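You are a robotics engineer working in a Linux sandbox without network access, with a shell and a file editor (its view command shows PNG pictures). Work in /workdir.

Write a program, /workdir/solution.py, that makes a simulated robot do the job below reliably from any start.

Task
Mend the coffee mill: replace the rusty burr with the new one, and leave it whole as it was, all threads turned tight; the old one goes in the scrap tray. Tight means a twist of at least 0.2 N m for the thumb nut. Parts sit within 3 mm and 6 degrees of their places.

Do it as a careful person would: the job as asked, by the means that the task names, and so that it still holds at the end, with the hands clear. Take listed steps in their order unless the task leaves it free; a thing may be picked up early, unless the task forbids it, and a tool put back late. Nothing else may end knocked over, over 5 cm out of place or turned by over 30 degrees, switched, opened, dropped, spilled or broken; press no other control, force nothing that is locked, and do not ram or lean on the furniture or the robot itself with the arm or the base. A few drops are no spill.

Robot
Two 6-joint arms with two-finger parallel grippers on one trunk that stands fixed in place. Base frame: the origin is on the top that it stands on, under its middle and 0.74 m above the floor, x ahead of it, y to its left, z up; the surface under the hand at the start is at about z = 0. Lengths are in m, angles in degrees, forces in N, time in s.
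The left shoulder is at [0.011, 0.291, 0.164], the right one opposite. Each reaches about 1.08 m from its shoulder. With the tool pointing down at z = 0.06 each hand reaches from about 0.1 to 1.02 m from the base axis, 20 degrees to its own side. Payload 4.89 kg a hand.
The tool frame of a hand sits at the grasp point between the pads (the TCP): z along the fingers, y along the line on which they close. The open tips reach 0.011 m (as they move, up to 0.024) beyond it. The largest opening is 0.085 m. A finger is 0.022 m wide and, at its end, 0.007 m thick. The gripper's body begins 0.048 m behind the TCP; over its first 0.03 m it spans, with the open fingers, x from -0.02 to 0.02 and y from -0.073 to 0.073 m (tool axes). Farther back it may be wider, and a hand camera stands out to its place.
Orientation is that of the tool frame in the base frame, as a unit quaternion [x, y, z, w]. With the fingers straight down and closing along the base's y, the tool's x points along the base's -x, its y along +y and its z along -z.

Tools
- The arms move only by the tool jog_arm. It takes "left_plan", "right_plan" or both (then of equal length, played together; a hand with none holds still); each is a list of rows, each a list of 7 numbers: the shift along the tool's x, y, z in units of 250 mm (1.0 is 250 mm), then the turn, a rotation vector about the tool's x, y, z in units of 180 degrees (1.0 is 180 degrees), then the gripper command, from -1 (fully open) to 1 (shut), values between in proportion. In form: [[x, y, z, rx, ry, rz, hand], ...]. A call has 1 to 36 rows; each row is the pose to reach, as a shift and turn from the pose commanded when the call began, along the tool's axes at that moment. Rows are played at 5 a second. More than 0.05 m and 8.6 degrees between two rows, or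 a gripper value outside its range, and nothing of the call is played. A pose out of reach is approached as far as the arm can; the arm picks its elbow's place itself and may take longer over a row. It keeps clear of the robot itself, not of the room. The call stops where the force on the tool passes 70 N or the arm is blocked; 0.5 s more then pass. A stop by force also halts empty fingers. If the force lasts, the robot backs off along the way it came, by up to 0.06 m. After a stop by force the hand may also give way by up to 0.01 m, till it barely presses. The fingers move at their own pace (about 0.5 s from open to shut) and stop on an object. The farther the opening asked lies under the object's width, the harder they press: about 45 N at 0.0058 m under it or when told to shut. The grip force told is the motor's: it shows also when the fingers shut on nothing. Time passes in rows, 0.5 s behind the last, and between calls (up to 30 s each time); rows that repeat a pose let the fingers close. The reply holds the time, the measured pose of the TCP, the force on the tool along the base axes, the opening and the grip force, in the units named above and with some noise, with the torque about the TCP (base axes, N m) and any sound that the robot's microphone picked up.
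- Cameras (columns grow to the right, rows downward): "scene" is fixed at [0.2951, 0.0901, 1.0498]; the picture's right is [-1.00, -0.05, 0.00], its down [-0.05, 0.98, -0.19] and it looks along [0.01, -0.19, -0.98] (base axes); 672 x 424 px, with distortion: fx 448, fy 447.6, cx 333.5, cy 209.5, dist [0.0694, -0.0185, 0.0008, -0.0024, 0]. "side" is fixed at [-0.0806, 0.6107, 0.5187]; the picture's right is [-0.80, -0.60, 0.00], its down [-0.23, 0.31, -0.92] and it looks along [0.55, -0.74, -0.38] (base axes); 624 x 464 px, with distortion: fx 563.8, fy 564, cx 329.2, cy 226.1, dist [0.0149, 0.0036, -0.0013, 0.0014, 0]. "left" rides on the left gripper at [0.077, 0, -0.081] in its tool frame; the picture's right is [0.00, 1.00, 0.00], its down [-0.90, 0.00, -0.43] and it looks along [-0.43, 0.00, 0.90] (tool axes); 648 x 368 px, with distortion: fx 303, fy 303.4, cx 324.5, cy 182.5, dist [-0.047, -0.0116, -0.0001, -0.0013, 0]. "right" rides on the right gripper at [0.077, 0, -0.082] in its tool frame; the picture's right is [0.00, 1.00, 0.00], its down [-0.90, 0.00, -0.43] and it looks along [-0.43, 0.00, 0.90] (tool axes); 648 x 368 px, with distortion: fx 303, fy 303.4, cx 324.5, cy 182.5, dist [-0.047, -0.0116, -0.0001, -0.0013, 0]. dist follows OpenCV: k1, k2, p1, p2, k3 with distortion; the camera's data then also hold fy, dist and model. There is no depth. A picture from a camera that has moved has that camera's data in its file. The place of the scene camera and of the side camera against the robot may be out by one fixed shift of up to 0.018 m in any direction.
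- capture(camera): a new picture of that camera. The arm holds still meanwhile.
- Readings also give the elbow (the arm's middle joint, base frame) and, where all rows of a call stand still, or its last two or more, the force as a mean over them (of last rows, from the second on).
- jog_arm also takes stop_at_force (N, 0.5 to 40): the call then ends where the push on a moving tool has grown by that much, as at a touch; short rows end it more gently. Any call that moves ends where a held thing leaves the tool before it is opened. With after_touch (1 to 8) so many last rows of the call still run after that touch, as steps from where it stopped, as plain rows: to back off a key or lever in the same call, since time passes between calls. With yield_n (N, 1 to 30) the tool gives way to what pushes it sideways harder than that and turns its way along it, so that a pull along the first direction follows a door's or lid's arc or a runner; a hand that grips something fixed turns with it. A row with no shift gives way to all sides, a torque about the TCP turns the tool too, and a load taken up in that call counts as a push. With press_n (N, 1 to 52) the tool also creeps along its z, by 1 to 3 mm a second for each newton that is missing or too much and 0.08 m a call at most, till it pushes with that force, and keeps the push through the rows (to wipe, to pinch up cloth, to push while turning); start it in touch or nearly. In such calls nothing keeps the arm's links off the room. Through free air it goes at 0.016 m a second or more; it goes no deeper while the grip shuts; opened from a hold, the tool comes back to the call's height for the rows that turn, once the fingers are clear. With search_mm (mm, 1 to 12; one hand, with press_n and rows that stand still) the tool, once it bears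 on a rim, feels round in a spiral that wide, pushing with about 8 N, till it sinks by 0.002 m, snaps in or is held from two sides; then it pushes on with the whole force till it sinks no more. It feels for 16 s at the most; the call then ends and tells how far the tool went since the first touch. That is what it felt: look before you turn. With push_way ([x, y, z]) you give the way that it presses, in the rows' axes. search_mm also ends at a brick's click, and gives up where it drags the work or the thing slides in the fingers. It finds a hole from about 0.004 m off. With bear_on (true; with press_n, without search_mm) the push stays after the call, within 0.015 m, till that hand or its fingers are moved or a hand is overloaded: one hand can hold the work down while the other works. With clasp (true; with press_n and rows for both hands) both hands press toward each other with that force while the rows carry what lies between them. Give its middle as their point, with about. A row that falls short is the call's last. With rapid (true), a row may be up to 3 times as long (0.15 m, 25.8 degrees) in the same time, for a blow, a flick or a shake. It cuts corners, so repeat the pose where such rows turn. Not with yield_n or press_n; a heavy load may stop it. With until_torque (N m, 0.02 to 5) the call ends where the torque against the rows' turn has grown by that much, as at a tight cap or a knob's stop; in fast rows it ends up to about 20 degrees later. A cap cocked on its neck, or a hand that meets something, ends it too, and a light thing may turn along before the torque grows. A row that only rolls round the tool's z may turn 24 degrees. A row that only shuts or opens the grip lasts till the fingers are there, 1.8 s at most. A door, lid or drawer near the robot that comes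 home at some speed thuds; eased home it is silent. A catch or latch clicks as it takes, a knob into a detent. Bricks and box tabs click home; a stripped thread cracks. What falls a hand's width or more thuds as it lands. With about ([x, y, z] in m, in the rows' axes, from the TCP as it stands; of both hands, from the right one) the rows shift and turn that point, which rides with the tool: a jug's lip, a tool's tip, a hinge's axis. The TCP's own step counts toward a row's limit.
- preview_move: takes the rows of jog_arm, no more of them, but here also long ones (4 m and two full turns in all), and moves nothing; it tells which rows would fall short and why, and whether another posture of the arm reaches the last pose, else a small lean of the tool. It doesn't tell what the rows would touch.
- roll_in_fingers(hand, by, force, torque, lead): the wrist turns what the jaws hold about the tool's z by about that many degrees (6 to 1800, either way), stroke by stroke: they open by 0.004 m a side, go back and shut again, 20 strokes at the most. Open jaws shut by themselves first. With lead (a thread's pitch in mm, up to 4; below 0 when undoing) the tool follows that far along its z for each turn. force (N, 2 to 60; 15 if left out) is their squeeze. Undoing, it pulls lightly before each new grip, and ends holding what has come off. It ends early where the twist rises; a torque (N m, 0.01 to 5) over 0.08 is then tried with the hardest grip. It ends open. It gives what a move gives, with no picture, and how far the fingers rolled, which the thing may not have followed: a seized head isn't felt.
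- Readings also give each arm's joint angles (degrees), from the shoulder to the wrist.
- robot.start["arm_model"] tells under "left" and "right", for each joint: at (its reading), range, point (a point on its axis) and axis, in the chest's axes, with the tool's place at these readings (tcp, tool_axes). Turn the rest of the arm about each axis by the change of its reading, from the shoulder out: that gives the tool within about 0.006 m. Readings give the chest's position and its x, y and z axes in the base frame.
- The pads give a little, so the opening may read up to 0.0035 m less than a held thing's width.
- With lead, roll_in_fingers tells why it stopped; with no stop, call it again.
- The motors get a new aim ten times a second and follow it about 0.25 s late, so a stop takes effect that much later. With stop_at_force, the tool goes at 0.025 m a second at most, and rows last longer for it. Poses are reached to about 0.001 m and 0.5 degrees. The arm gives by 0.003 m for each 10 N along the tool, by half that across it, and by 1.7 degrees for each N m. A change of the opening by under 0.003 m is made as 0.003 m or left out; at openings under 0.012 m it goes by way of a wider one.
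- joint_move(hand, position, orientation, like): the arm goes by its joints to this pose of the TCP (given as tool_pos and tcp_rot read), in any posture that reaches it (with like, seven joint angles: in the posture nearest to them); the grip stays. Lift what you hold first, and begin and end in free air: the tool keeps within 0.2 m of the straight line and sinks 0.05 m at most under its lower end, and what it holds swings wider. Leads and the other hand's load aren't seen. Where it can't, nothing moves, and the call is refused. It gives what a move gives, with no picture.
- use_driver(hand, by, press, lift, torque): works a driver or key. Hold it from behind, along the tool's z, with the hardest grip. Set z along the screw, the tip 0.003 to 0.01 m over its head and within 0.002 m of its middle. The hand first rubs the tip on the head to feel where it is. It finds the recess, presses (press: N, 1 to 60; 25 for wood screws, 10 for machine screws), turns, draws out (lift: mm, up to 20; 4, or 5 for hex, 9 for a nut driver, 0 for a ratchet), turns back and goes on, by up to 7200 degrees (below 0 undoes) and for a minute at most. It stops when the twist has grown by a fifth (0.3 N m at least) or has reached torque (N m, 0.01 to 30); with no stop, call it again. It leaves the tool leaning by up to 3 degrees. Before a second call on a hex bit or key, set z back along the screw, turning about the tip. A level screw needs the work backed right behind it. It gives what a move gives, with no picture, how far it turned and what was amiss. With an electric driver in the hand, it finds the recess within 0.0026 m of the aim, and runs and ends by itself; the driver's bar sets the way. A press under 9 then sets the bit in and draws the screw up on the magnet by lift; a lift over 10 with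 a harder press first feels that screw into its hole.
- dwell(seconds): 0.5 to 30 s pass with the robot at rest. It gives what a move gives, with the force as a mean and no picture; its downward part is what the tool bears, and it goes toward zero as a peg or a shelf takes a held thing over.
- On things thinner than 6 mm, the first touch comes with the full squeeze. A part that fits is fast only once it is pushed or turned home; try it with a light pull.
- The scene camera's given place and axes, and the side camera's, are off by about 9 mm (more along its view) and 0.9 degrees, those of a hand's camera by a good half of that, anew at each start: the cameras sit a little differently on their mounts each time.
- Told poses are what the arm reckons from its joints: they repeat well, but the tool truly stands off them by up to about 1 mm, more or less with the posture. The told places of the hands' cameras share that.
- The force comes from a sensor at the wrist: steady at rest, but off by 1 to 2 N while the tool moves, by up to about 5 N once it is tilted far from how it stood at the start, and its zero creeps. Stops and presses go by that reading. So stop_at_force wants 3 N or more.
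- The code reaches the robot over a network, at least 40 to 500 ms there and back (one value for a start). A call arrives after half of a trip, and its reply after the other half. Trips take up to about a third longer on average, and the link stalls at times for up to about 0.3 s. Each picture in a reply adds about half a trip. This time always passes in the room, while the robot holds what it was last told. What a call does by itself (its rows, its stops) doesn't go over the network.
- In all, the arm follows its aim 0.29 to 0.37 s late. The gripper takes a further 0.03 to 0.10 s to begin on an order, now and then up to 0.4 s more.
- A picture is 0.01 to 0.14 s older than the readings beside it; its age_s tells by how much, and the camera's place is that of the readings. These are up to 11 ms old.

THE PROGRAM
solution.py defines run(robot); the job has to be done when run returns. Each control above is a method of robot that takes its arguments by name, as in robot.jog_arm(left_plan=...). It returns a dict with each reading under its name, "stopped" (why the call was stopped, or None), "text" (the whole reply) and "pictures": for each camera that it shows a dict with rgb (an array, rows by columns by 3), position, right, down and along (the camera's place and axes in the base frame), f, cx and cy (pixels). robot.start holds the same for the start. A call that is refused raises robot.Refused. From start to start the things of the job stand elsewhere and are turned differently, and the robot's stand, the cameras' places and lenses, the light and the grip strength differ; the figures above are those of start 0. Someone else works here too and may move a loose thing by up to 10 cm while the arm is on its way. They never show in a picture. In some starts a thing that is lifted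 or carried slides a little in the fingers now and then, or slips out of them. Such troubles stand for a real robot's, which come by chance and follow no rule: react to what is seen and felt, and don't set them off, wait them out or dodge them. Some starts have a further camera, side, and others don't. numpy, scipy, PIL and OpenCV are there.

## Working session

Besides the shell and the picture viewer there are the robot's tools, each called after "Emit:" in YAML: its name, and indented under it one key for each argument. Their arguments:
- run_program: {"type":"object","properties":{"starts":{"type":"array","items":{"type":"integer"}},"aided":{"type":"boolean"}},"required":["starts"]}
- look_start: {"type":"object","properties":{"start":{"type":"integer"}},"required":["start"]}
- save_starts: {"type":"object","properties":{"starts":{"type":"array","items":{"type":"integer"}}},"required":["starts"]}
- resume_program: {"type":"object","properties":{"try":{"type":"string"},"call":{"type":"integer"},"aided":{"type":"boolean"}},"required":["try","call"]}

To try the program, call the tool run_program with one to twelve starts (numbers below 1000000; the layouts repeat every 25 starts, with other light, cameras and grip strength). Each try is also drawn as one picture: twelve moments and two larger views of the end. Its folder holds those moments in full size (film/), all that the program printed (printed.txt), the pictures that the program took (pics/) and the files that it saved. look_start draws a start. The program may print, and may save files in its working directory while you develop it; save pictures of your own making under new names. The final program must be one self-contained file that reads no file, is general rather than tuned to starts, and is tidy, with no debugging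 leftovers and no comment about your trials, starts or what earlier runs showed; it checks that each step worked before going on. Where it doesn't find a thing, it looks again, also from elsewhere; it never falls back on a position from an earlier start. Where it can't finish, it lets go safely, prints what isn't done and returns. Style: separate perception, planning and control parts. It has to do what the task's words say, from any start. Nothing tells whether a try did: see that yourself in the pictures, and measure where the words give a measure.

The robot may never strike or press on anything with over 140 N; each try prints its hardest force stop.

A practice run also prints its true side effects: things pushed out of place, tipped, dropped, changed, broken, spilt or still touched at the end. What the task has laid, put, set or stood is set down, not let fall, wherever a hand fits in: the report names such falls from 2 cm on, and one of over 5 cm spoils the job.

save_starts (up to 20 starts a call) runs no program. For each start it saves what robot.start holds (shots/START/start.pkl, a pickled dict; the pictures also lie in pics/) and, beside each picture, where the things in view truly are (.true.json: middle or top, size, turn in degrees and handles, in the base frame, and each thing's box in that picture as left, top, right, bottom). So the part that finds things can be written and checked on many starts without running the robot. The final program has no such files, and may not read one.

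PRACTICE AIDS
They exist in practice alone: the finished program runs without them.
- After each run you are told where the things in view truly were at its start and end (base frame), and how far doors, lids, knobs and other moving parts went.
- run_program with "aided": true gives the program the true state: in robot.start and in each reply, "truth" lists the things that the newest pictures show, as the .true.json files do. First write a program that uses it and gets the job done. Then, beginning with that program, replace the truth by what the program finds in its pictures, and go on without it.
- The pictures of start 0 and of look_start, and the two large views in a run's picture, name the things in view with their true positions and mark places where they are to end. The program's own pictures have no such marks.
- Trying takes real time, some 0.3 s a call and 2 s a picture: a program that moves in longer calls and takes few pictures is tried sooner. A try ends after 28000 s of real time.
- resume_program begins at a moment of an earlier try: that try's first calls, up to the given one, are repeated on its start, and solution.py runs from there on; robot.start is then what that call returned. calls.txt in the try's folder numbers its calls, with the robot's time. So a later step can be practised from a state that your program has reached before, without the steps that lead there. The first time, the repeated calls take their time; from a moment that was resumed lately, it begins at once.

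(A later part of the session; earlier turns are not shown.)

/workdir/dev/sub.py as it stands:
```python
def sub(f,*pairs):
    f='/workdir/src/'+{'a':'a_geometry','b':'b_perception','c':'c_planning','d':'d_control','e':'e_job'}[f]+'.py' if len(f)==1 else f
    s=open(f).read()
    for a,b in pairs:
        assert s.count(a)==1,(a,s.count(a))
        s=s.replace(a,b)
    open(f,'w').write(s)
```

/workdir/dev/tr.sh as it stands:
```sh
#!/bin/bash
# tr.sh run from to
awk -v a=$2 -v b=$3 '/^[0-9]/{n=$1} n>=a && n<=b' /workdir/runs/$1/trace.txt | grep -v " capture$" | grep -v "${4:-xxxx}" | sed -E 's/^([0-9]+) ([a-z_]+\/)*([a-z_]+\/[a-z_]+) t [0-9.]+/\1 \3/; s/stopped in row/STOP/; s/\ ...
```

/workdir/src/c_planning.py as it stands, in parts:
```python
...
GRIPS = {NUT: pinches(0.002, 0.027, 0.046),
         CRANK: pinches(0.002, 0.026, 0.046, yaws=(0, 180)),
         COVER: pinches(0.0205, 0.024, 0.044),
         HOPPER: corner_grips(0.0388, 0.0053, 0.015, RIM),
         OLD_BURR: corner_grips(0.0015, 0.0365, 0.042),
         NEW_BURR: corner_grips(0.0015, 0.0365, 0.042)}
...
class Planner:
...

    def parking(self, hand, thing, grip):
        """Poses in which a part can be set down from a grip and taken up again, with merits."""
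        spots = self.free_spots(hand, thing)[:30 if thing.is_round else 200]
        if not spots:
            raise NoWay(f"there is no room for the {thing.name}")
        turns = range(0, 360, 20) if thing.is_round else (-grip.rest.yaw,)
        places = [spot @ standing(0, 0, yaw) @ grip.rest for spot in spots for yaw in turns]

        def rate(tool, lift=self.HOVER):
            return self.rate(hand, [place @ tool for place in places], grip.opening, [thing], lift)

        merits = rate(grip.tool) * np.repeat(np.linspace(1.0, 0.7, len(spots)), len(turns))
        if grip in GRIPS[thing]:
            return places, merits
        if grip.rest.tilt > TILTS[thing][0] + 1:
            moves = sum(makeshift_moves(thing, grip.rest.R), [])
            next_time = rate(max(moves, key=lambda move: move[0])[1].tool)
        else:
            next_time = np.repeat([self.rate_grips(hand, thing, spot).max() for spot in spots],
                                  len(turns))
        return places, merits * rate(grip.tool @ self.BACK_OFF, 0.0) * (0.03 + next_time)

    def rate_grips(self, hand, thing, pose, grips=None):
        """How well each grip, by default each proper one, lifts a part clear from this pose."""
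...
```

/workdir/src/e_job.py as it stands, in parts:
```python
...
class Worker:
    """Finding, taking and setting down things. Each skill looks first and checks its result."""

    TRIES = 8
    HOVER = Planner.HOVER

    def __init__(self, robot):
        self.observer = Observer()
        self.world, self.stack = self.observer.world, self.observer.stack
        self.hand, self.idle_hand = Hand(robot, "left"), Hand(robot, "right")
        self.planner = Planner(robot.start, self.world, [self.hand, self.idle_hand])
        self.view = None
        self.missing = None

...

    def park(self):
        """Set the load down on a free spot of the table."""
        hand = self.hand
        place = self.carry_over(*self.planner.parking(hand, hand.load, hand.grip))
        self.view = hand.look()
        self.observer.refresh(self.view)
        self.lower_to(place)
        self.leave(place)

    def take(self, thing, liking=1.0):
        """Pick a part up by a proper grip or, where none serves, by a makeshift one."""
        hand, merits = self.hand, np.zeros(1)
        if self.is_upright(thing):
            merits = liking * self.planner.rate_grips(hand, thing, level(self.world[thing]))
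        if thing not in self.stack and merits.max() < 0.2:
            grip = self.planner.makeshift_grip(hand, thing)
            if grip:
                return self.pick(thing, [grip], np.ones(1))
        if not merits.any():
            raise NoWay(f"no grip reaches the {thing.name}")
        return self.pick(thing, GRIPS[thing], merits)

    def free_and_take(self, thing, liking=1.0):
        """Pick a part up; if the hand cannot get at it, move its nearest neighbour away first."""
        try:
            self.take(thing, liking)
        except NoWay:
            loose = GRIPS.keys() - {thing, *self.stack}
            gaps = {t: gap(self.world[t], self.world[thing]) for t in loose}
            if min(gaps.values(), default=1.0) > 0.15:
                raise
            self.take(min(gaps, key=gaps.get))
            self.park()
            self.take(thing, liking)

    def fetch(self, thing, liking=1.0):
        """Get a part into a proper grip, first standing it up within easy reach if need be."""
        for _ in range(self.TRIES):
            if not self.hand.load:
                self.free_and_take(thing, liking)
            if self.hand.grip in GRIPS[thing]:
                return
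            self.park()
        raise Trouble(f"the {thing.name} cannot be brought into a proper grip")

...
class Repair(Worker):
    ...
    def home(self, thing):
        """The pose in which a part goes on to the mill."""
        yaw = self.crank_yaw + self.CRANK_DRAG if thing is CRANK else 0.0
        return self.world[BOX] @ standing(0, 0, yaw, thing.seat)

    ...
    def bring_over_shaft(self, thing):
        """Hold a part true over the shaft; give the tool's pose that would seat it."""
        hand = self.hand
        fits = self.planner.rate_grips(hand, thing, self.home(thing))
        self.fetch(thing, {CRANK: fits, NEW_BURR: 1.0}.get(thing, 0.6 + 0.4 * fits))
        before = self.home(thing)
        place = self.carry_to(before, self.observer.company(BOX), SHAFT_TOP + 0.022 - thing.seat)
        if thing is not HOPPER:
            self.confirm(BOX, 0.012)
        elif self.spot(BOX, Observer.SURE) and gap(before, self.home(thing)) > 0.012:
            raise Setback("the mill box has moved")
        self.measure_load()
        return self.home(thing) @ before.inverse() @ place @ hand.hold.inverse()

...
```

```bash
cd /workdir; python3 - <<'E'
exec(open('/workdir/dev/sub.py').read())
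sub('c',('''    def parking(self, hand, thing, grip):
        """Poses in which a part can be set down from a grip and taken up again, with merits."""
''','''    def parking(self, hand, thing, grip, liking=1.0):
        """Poses in which a part can be set down from a grip and taken up again, with merits.

        liking says how welcome each proper grip is for taking it up again.
        """
'''),
('''            next_time = np.repeat([self.rate_grips(hand, thing, spot).max() for spot in spots],
                                  len(turns))
''','''            next_time = np.repeat([np.max(liking * self.rate_grips(hand, thing, spot))
                                   for spot in spots], len(turns))
'''))
sub('e',('''    def park(self):
''','''    def park(self, liking=1.0):
'''),
('self.planner.parking(hand, hand.load, hand.grip))','self.planner.parking(hand, hand.load, hand.grip, liking))'),
('''    def take(self, thing, liking=1.0):
        """Pick a part up by a proper grip or, where none serves, by a makeshift one."""
''','''    def take(self, thing, liking=1.0, least=FAIR_GRIP):
        """Pick a part up by a proper grip of at least some merit, else by a makeshift one."""
'''),
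('merits.max() < 0.2:','merits.max() < least:'),
('''    TRIES = 8
''','''    TRIES = 8
    FAIR_GRIP = 0.2
'''),
('''    def free_and_take(self, thing, liking=1.0):
        """Pick a part up; if the hand cannot get at it, move its nearest neighbour away first."""
        try:
            self.take(thing, liking)
''','''    def free_and_take(self, thing, liking=1.0, least=FAIR_GRIP):
        """Pick a part up; if the hand cannot get at it, move its nearest neighbour away first."""
        try:
            self.take(thing, liking, least)
'''),
('''            self.park()
            self.take(thing, liking)
''','''            self.park()
            self.take(thing, liking, least)
'''),
('''        for _ in range(self.TRIES):
            if not self.hand.load:
                self.free_and_take(thing, liking)
            if self.hand.grip in GRIPS[thing]:
                return
            self.park()
''','''        for tries in range(self.TRIES):
            if not self.hand.load:
                self.free_and_take(thing, liking, self.FAIR_GRIP / 5 ** tries)
            if self.hand.grip in GRIPS[thing]:
                return
            self.park(liking)
'''),
('''        fits = self.planner.rate_grips(hand, thing, self.home(thing))
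''','''        fits = self.planner.rate_grips(hand, thing, self.home(thing))
        fits /= max(fits.max(), 1e-6)
'''))
E
dev/build.sh src/e_job.py dev/rec.py; export OMP_NUM_THREADS=1 OPENBLAS_NUM_THREADS=1; python3 dev/fake.py "[20]" "[1]" 0.02 0.02 | cut -c1-200; (python3 dev/fake.py "range(0,25)" "range(2,8)" 0.03 0.006 q > /tmp/f1.txt 2>&1 &) 
```

```text
2176 solution.py
20 2001 OK calls 254 pics 85 rows 2317 23s least (0.0125, 'scrap_old_burr/leave/let_go') ['drop thumb nut [0.25 0.03 0.02] t135', 'drop thumb nut [ 0.23 -0.02  0.01] t90', 'drop crank [0.16 0.08 0.02]
1 of 1
```

Emit:
run_program:
  starts: [200,201,202,203,204,205,206,207,208,209,210,211]

```text
start 200: the program ran to its end; ended at 558 s after 248 calls; force stops 0; side effects: none; picture: runs/019_start200/film.png
truly, at the start (base frame, m): coffee mill box middle [0.381, -0.092, 0.096], turned -53.0 degrees; new burr middle [0.244, -0.097, 0.014], turned -157.0 degrees; mill hopper middle [0.381, -0.092, 0.116], turned -53.0 degrees; hopper cover middle [0.381, -0.092, 0.152], turned -53.0 degrees; mill crank middle [0.406, -0.125, 0.186], turned -53.0 degrees; thumb nut middle [0.381, -0.092, 0.193], turned -53.0 degrees; scrap tray top [0.31, 0.18, 0.004], turned -90.0 degrees; leaflet middle [0.611, -0.25, 0.133], turned -97.0 degrees; scrap tray middle [0.31, 0.18, 0.011], turned -90.0 degrees
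truly, at the end (base frame, m): coffee mill box middle [0.381, -0.092, 0.096], turned -53.0 degrees; new burr middle [0.382, -0.093, 0.104], turned -151.0 degrees; mill hopper middle [0.382, -0.093, 0.116], turned -55.0 degrees; hopper cover middle [0.381, -0.092, 0.151], turned -53.0 degrees; mill crank middle [0.407, -0.125, 0.186], turned -52.0 degrees; thumb nut middle [0.381, -0.092, 0.193], turned -88.0 degrees; rusty burr middle [0.312, 0.179, 0.018], turned -89.0 degrees; scrap tray top [0.31, 0.18, 0.004], turned -90.0 degrees; scrap tray middle [0.31, 0.18, 0.011], turned -90.0 degrees
[112] Trying again: the new burr slipped from the fingers.
[178] Trying again: the crank slipped from the fingers.
[246] The mill is mended.

start 201: the program ran to its end; ended at 534 s after 233 calls; force stops 0; side effects: none; picture: runs/019_start201/film.png
truly, at the start (base frame, m): coffee mill box middle [0.386, -0.182, 0.096], turned -52.0 degrees; new burr middle [0.336, -0.321, 0.014], turned 129.0 degrees; mill hopper middle [0.386, -0.182, 0.116], turned -52.0 degrees; hopper cover middle [0.386, -0.182, 0.152], turned -52.0 degrees; mill crank middle [0.412, -0.215, 0.186], turned -52.0 degrees; thumb nut middle [0.386, -0.182, 0.193], turned -52.0 degrees; scrap tray top [0.36, 0.13, 0.004], turned -90.0 degrees; leaflet middle [0.687, -0.252, 0.133], turned -84.0 degrees; scrap tray middle [0.36, 0.13, 0.011], turned -90.0 degrees
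truly, at the end (base frame, m): coffee mill box middle [0.384, -0.183, 0.096], turned -52.0 degrees; new burr middle [0.384, -0.183, 0.104], turned 132.0 degrees; mill hopper middle [0.385, -0.184, 0.116], turned -53.0 degrees; hopper cover middle [0.384, -0.183, 0.152], turned -52.0 degrees; mill crank middle [0.409, -0.216, 0.186], turned -53.0 degrees; thumb nut middle [0.384, -0.183, 0.193], turned -105.0 degrees; rusty burr middle [0.359, 0.13, 0.018], turned 135.0 degrees; scrap tray top [0.36, 0.13, 0.004], turned -90.0 degrees; scrap tray middle [0.36, 0.13, 0.011], turned -90.0 degrees
[187] Trying again: the thumb nut slipped from the fingers.
[231] The mill is mended.

start 202: the program ran to its end; ended at 558 s after 254 calls; force stops 0; side effects: none; picture: runs/019_start202/film.png
truly, at the start (base frame, m): coffee mill box middle [0.316, -0.086, 0.096], turned -110.0 degrees; new burr middle [0.214, -0.231, 0.014], turned 68.0 degrees; mill hopper middle [0.316, -0.086, 0.116], turned -110.0 degrees; hopper cover middle [0.316, -0.086, 0.152], turned -110.0 degrees; mill crank middle [0.301, -0.125, 0.186], turned -110.0 degrees; thumb nut middle [0.316, -0.086, 0.193], turned -110.0 degrees; scrap tray top [0.21, 0.23, 0.004], turned -90.0 degrees; leaflet middle [0.538, -0.214, 0.133], turned -83.0 degrees
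truly, at the end (base frame, m): coffee mill box middle [0.317, -0.085, 0.096], turned -110.0 degrees; new burr middle [0.317, -0.085, 0.104], turned 68.0 degrees; mill hopper middle [0.317, -0.084, 0.116], turned -114.0 degrees; hopper cover middle [0.317, -0.085, 0.151], turned -171.0 degrees; mill crank middle [0.303, -0.124, 0.186], turned -110.0 degrees; thumb nut middle [0.317, -0.085, 0.193], turned -94.0 degrees; rusty burr middle [0.211, 0.231, 0.018], turned -165.0 degrees; scrap tray top [0.21, 0.23, 0.004], turned -90.0 degrees; scrap tray middle [0.21, 0.23, 0.011], turned -90.0 degrees
[149] Trying again: the cover slipped from the fingers.
[160] Trying again: the cover did not show where it was expected.
[252] The mill is mended.

start 203: the program ran to its end; ended at 501 s after 215 calls; force stops 0; side effects: none; picture: runs/019_start203/film.png
truly, at the start (base frame, m): coffee mill box middle [0.173, -0.205, 0.096], turned -83.0 degrees; new burr middle [0.17, -0.333, 0.014], turned -76.0 degrees; mill hopper middle [0.173, -0.205, 0.116], turned -83.0 degrees; hopper cover middle [0.173, -0.205, 0.152], turned -83.0 degrees; mill crank middle [0.178, -0.247, 0.186], turned -83.0 degrees; thumb nut middle [0.173, -0.205, 0.193], turned -83.0 degrees; scrap tray top [0.16, 0.13, 0.004], turned -90.0 degrees; leaflet middle [0.429, -0.11, 0.133], turned -73.0 degrees
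truly, at the end (base frame, m): coffee mill box middle [0.173, -0.205, 0.096], turned -84.0 degrees; new burr middle [0.173, -0.206, 0.104], turned -85.0 degrees; mill hopper middle [0.173, -0.206, 0.116], turned -84.0 degrees; hopper cover middle [0.173, -0.205, 0.151], turned -84.0 degrees; mill crank middle [0.178, -0.246, 0.186], turned -83.0 degrees; thumb nut middle [0.173, -0.205, 0.193], turned -47.0 degrees; rusty burr middle [0.161, 0.13, 0.018], turned -135.0 degrees; scrap tray top [0.16, 0.13, 0.004], turned -90.0 degrees; scrap tray middle [0.16, 0.13, 0.011], turned -90.0 degrees
[213] The mill is mended.

start 204: the program ran to its end; ended at 410 s after 204 calls; force stops 0; side effects: none; picture: runs/019_start204/film.png
truly, at the start (base frame, m): coffee mill box middle [0.189, -0.14, 0.096], turned -94.0 degrees; new burr middle [0.332, -0.251, 0.014], turned -90.0 degrees; mill hopper middle [0.189, -0.14, 0.116], turned -94.0 degrees; hopper cover middle [0.189, -0.14, 0.152], turned -94.0 degrees; mill crank middle [0.186, -0.182, 0.186], turned -94.0 degrees; thumb nut middle [0.189, -0.14, 0.193], turned -94.0 degrees; scrap tray top [0.26, 0.18, 0.004], turned -90.0 degrees; leaflet middle [0.549, -0.251, 0.133], turned -92.0 degrees
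truly, at the end (base frame, m): coffee mill box middle [0.188, -0.139, 0.096], turned -94.0 degrees; new burr middle [0.188, -0.14, 0.104], turned -109.0 degrees; mill hopper middle [0.187, -0.139, 0.116], turned -91.0 degrees; hopper cover middle [0.188, -0.139, 0.151], turned -94.0 degrees; mill crank middle [0.184, -0.181, 0.186], turned -96.0 degrees; thumb nut middle [0.188, -0.139, 0.193], turned -56.0 degrees; rusty burr middle [0.26, 0.18, 0.018], turned -151.0 degrees; scrap tray top [0.26, 0.18, 0.004], turned -90.0 degrees; scrap tray middle [0.26, 0.18, 0.011], turned -90.0 degrees
[202] The mill is mended.

start 205: the program ran to its end; ended at 530 s after 251 calls; force stops 0; side effects: none; picture: runs/019_start205/film.png
truly, at the start (base frame, m): coffee mill box middle [0.377, -0.014, 0.096], turned -94.0 degrees; new burr middle [0.272, -0.3, 0.014], turned 130.0 degrees; mill hopper middle [0.377, -0.014, 0.116], turned -94.0 degrees; hopper cover middle [0.377, -0.014, 0.152], turned -94.0 degrees; mill crank middle [0.374, -0.056, 0.186], turned -94.0 degrees; thumb nut middle [0.377, -0.014, 0.193], turned -94.0 degrees; scrap tray top [0.31, 0.18, 0.004], turned -90.0 degrees; leaflet middle [0.661, -0.068, 0.133], turned -86.0 degrees; scrap tray middle [0.31, 0.18, 0.011], turned -90.0 degrees
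truly, at the end (base frame, m): coffee mill box middle [0.378, -0.014, 0.096], turned -94.0 degrees; new burr middle [0.378, -0.014, 0.104], turned 125.0 degrees; mill hopper middle [0.377, -0.013, 0.116], turned -94.0 degrees; hopper cover middle [0.378, -0.014, 0.152], turned -95.0 degrees; mill crank middle [0.376, -0.055, 0.186], turned -92.0 degrees; thumb nut middle [0.378, -0.014, 0.193], turned -21.0 degrees; rusty burr middle [0.312, 0.18, 0.018], turned 175.0 degrees; scrap tray top [0.31, 0.18, 0.004], turned -90.0 degrees; scrap tray middle [0.31, 0.18, 0.011], turned -90.0 degrees
[249] The mill is mended.

start 206: the program ran to its end; ended at 502 s after 221 calls; force stops 0; side effects: none; picture: runs/019_start206/film.png
truly, at the start (base frame, m): coffee mill box middle [0.29, -0.137, 0.096], turned -119.0 degrees; new burr middle [0.192, -0.359, 0.014], turned 125.0 degrees; mill hopper middle [0.29, -0.137, 0.116], turned -119.0 degrees; hopper cover middle [0.29, -0.137, 0.152], turned -119.0 degrees; mill crank middle [0.27, -0.174, 0.186], turned -119.0 degrees; thumb nut middle [0.29, -0.137, 0.193], turned -119.0 degrees; scrap tray top [0.26, 0.18, 0.004], turned -90.0 degrees; leaflet middle [0.526, -0.069, 0.133], turned -81.0 degrees
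truly, at the end (base frame, m): coffee mill box middle [0.289, -0.137, 0.096], turned -119.0 degrees; new burr middle [0.289, -0.137, 0.104], turned 142.0 degrees; mill hopper middle [0.288, -0.137, 0.116], turned -122.0 degrees; hopper cover middle [0.289, -0.136, 0.151], turned -119.0 degrees; mill crank middle [0.268, -0.172, 0.186], turned -121.0 degrees; thumb nut middle [0.289, -0.137, 0.193], turned 113.0 degrees; rusty burr middle [0.259, 0.181, 0.018], turned 179.0 degrees; scrap tray top [0.26, 0.18, 0.004], turned -90.0 degrees; scrap tray middle [0.26, 0.18, 0.011], turned -90.0 degrees
[107] Trying again: the new burr has moved.
[219] The mill is mended.

start 207: the program ran to its end; ended at 546 s after 238 calls; force stops 0; side effects: none; picture: runs/019_start207/film.png
truly, at the start (base frame, m): coffee mill box middle [0.363, -0.077, 0.096], turned -92.0 degrees; new burr middle [0.233, -0.155, 0.014], turned 2.0 degrees; mill hopper middle [0.363, -0.077, 0.116], turned -92.0 degrees; hopper cover middle [0.363, -0.077, 0.152], turned -92.0 degrees; mill crank middle [0.362, -0.119, 0.186], turned -92.0 degrees; thumb nut middle [0.363, -0.077, 0.193], turned -92.0 degrees; scrap tray top [0.31, 0.28, 0.004], turned -90.0 degrees; leaflet middle [0.588, -0.08, 0.133], turned -94.0 degrees; scrap tray middle [0.31, 0.28, 0.011], turned -90.0 degrees
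truly, at the end (base frame, m): coffee mill box middle [0.363, -0.076, 0.096], turned -92.0 degrees; new burr middle [0.363, -0.076, 0.104], turned -1.0 degrees; mill hopper middle [0.362, -0.076, 0.116], turned -93.0 degrees; hopper cover middle [0.362, -0.076, 0.151], turned -96.0 degrees; mill crank middle [0.361, -0.117, 0.186], turned -92.0 degrees; thumb nut middle [0.363, -0.076, 0.193], turned 133.0 degrees; rusty burr middle [0.31, 0.28, 0.018], turned -150.0 degrees; scrap tray top [0.31, 0.28, 0.004], turned -90.0 degrees; scrap tray middle [0.31, 0.28, 0.011], turned -90.0 degrees
[67] Trying again: the cover slipped from the fingers.
[81] Trying again: the cover slipped from the fingers.
[236] The mill is mended.

start 208: the program ran to its end; ended at 521 s after 243 calls; force stops 0; side effects: none; picture: runs/019_start208/film.png
truly, at the start (base frame, m): coffee mill box middle [0.24, -0.247, 0.096], turned -93.0 degrees; new burr middle [0.198, -0.4, 0.014], turned -76.0 degrees; mill hopper middle [0.24, -0.247, 0.116], turned -93.0 degrees; hopper cover middle [0.24, -0.247, 0.152], turned -93.0 degrees; mill crank middle [0.237, -0.289, 0.186], turned -93.0 degrees; thumb nut middle [0.24, -0.247, 0.193], turned -93.0 degrees; scrap tray top [0.26, 0.13, 0.004], turned -90.0 degrees; leaflet middle [0.52, -0.146, 0.133], turned -73.0 degrees
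truly, at the end (base frame, m): coffee mill box middle [0.241, -0.247, 0.096], turned -94.0 degrees; new burr middle [0.242, -0.247, 0.104], turned 101.0 degrees; mill hopper middle [0.242, -0.247, 0.116], turned -101.0 degrees; hopper cover middle [0.242, -0.247, 0.151], turned -93.0 degrees; mill crank middle [0.24, -0.289, 0.186], turned -92.0 degrees; thumb nut middle [0.241, -0.247, 0.193], turned -79.0 degrees; rusty burr middle [0.262, 0.13, 0.018], turned -135.0 degrees; scrap tray top [0.26, 0.13, 0.004], turned -90.0 degrees; scrap tray middle [0.26, 0.13, 0.011], turned -90.0 degrees
[144] Trying again: the hopper has moved.
[241] The mill is mended.

start 209: the program ran to its end; ended at 543 s after 279 calls; force stops 0; side effects: none; picture: runs/019_start209/film.png
truly, at the start (base frame, m): coffee mill box middle [0.388, -0.038, 0.096], turned -98.0 degrees; new burr middle [0.273, -0.163, 0.014], turned 156.0 degrees; mill hopper middle [0.388, -0.038, 0.116], turned -98.0 degrees; hopper cover middle [0.388, -0.038, 0.152], turned -98.0 degrees; mill crank middle [0.383, -0.08, 0.186], turned -98.0 degrees; thumb nut middle [0.388, -0.038, 0.193], turned -98.0 degrees; scrap tray top [0.31, 0.23, 0.004], turned -90.0 degrees; leaflet middle [0.632, -0.115, 0.133], turned -99.0 degrees; scrap tray middle [0.31, 0.23, 0.011], turned -90.0 degrees
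truly, at the end (base frame, m): coffee mill box middle [0.389, -0.039, 0.096], turned -98.0 degrees; new burr middle [0.389, -0.039, 0.104], turned 163.0 degrees; mill hopper middle [0.388, -0.038, 0.116], turned -96.0 degrees; hopper cover middle [0.389, -0.039, 0.151], turned -58.0 degrees; mill crank middle [0.384, -0.081, 0.186], turned -97.0 degrees; thumb nut middle [0.389, -0.039, 0.193], turned -24.0 degrees; rusty burr middle [0.309, 0.23, 0.018], turned 91.0 degrees; scrap tray top [0.31, 0.23, 0.004], turned -90.0 degrees; scrap tray middle [0.31, 0.23, 0.011], turned -90.0 degrees
[68] Trying again: the cover slipped from the fingers.
[158] Trying again: the cover slipped from the fingers.
[277] The mill is mended.

start 210: the program ran to its end; ended at 464 s after 213 calls; force stops 0; side effects: none; picture: runs/019_start210/film.png
truly, at the start (base frame, m): coffee mill box middle [0.184, -0.124, 0.096], turned -53.0 degrees; new burr middle [0.264, 0.097, 0.014], turned 113.0 degrees; mill hopper middle [0.184, -0.124, 0.116], turned -53.0 degrees; hopper cover middle [0.184, -0.124, 0.152], turned -53.0 degrees; mill crank middle [0.209, -0.157, 0.186], turned -53.0 degrees; thumb nut middle [0.184, -0.124, 0.193], turned -53.0 degrees; scrap tray top [0.36, 0.38, 0.004], turned -90.0 degrees; leaflet middle [0.545, 0.06, 0.133], turned -97.0 degrees
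truly, at the end (base frame, m): coffee mill box middle [0.184, -0.124, 0.096], turned -53.0 degrees; new burr middle [0.184, -0.123, 0.104], turned 105.0 degrees; mill hopper middle [0.183, -0.123, 0.116], turned -57.0 degrees; hopper cover middle [0.185, -0.123, 0.151], turned -53.0 degrees; mill crank middle [0.209, -0.157, 0.186], turned -54.0 degrees; thumb nut middle [0.184, -0.124, 0.193], turned -58.0 degrees; rusty burr middle [0.361, 0.38, 0.018], turned -34.0 degrees; scrap tray top [0.36, 0.38, 0.004], turned -90.0 degrees; scrap tray middle [0.36, 0.38, 0.011], turned -90.0 degrees
[211] The mill is mended.

start 211: the program ran to its end; ended at 533 s after 223 calls; force stops 0; side effects: none; picture: runs/019_start211/film.png
truly, at the start (base frame, m): coffee mill box middle [0.2, -0.182, 0.096], turned -77.0 degrees; new burr middle [0.217, -0.347, 0.014], turned -151.0 degrees; mill hopper middle [0.2, -0.182, 0.116], turned -77.0 degrees; hopper cover middle [0.2, -0.182, 0.152], turned -77.0 degrees; mill crank middle [0.21, -0.222, 0.186], turned -77.0 degrees; thumb nut middle [0.2, -0.182, 0.193], turned -77.0 degrees; scrap tray top [0.26, 0.23, 0.004], turned -90.0 degrees; leaflet middle [0.48, -0.18, 0.133], turned -81.0 degrees
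truly, at the end (base frame, m): coffee mill box middle [0.201, -0.182, 0.096], turned -77.0 degrees; new burr middle [0.201, -0.181, 0.104], turned -168.0 degrees; mill hopper middle [0.202, -0.181, 0.116], turned -79.0 degrees; hopper cover middle [0.201, -0.181, 0.151], turned -77.0 degrees; mill crank middle [0.212, -0.221, 0.186], turned -75.0 degrees; thumb nut middle [0.201, -0.182, 0.193], turned -76.0 degrees; rusty burr middle [0.261, 0.23, 0.018], turned -45.0 degrees; scrap tray top [0.26, 0.23, 0.004], turned -90.0 degrees; scrap tray middle [0.26, 0.23, 0.011], turned -90.0 degrees
[152] Trying again: the crank did not show where it was expected.
[221] The mill is mended.
```

View /workdir/runs/019_start202/film.png

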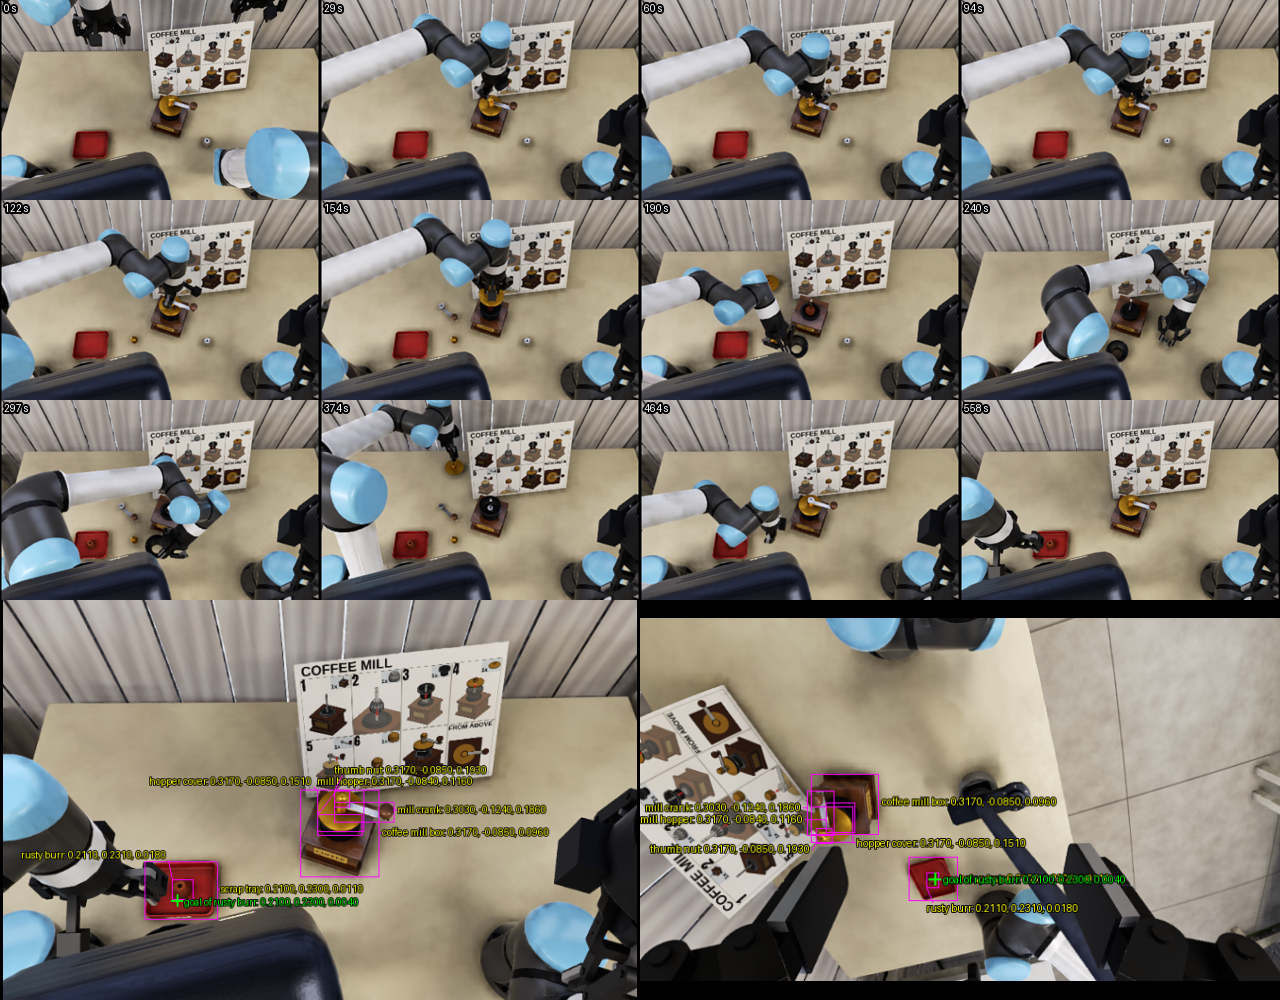

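```bash
cd /workdir; dev/tr.sh 019_start202 146 172 "find \(mill\|scrap\|rusty\|leaflet\|thumb\|crank\)" | cut -c1-130; echo; dev/tr.sh 019_start211 149 163 "find \(mill\|scrap\|rusty\|leaflet\|thumb\)"| cut -c1-130; cut -c1-420 /tmp/f1.txt
```

```text
  find cover True u1.00 [0.5003, 0.0915, -0.0] y-60.0 t0.0
147 reach_round/slide l [0.5005, 0.091, 0.0445] F [-0.1, 0.8, -0.1] Tz -0.01 w 0.0439 g 0.0
148 pick/set_opening l [0.5004, 0.091, 0.0445] F [-0.1, 0.9, 0.5] Tz -0.01 w 0.0241 g 44.1
149 take_up/slide l [0.5005, 0.0905, 0.1044] F [0.4, 1.0, -0.3] Tz -0.03 w 0.0 g 34.2 STOP 4 (left hand): the held thing left the 
>>>>> Trying again: the cover slipped from the fingers.
150 take_stock/set_opening l [0.5005, 0.0905, 0.1044] F [0.5, 0.7, -0.2] Tz -0.03 w 0.0445 g 0.0
151 look_round/go_to_best l [0.4857, 0.1047, 0.1398] F [0.4, 0.6, 0.0] Tz -0.02 w 0.0847 g 0.1
153 look_round/go_to_best l [0.5119, 0.1071, 0.14] F [-0.4, 0.5, 0.0] Tz -0.01 w 0.0847 g 0.0
155 look_round/go_to_best l [0.4484, 0.0667, 0.2202] F [0.3, 1.1, -0.1] Tz -0.01 w 0.0847 g 0.1
  fallen cover True u1.00 [0.4988, 0.092, 0.0001] y-0.0 t0.0
157 reach_round/go_to_best l [0.4987, 0.0922, 0.1045] F [0.0, 0.8, -0.1] Tz -0.01 w 0.0449 g 0.1
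  find cover True u1.00 [0.4987, 0.0919, 0.0001] y-0.0 t0.0
159 reach_round/slide l [0.4987, 0.0917, 0.0443] F [0.1, 0.4, 0.1] Tz 0.0 w 0.0449 g 0.1
  find cover False u0.03 [0.4987, 0.0919, 0.0001] y-0.0 t0.0
>>>>> Trying again: the cover did not show where it was expected.
161 rise/slide l [0.4983, 0.0919, 0.0645] F [0.0, 0.5, -0.6] Tz -0.03 w 0.0449 g 0.0
162 look_round/go_to_best l [0.4803, 0.0994, 0.1403] F [0.5, 0.3, -0.2] Tz -0.02 w 0.0847 g 0.1
164 look_round/go_to_best l [0.51, 0.1085, 0.1398] F [-0.5, 0.7, -0.1] Tz -0.01 w 0.0847 g 0.1
166 look_round/go_to_best l [0.4626, 0.0559, 0.2128] F [0.7, 0.4, -0.2] Tz -0.01 w 0.0847 g 0.0
167 look_round/go_to_best l [0.4583, 0.051, 0.22] F [0.2, 0.5, 0.1] Tz -0.03 w 0.0847 g 0.0
  fallen cover True u1.00 [0.5878, 0.0709, 0.0002] y-0.0 t0.0
169 look_round/go_to_best l [0.5727, 0.0845, 0.14] F [0.3, 0.5, 0.8] Tz 0.0 w 0.0847 g 0.1
171 look_round/go_to_best l [0.4999, 0.0329, 0.2998] F [-0.2, 0.6, 0.1] Tz -0.01 w 0.0847 g 0.0

149 put_on/slide l [0.2, -0.1813, 0.2614] F [0.2, 0.8, -0.6] Tz 0.02 w 0.0447 g 0.1
  find crank True u0.73 [0.291, 0.0912, 0.0] y-89.8 t0.0
  find cover True u0.83 [0.2013, -0.1814, 0.0] y13.0 t0.0
151 reach_round/go_to_best l [0.2911, 0.0911, 0.0856] F [-0.3, 0.9, -0.5] Tz 0.03 w 0.0447 g 0.1
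  find crank False u0.10 [0.291, 0.0912, 0.0] y-89.8 t0.0
>>>>> Trying again: the crank did not show where it was expected.
153 look_round/go_to_best l [0.2839, 0.1115, 0.14] F [-0.3, 0.4, -0.9] Tz 0.0 w 0.0853 g 0.1
155 look_round/go_to_best l [0.3133, 0.0937, 0.1395] F [-0.8, 0.9, -0.1] Tz 0.01 w 0.0853 g 0.1
157 look_round/go_to_best l [0.2795, 0.0834, 0.1397] F [-0.1, 0.6, -0.8] Tz 0.02 w 0.0853 g 0.0
158 look_round/go_to_best l [0.2717, 0.0812, 0.1397] F [-0.4, 0.4, -0.5] Tz 0.02 w 0.0853 g 0.1
  fallen crank True u0.79 [0.2926, -0.002, 0.0002] y-89.7 t0.0
160 look_round/go_to_best l [0.2708, -0.005, 0.1401] F [-0.3, 1.3, -0.2] Tz 0.02 w 0.0853 g 0.1
162 look_round/go_to_best l [0.2997, -0.0234, 0.1403] F [-0.6, 0.9, -0.5] Tz 0.02 w 0.0853 g 0.1
5 506 OK calls 217 pics 88 rows 2066 15s least (0.0009, 'do_up_nut/start_nut/bring_over_shaft/fetch/free_and_take/take/pick/reach_round/go_to_best') ['drop hopper [0.28 0.04 0.03] t70', '~the hopper slipped from the fingers.', 'move hopper [0.45 0.12]', 'drop thumb nut [ 0.46 -0.04  0.02] t135', '~the thumb nut slipped from the fingers.', 'drop thumb nut [ 0.2  -0.19  0.  ] t0', '~the thumb nut slipped from the finge
```

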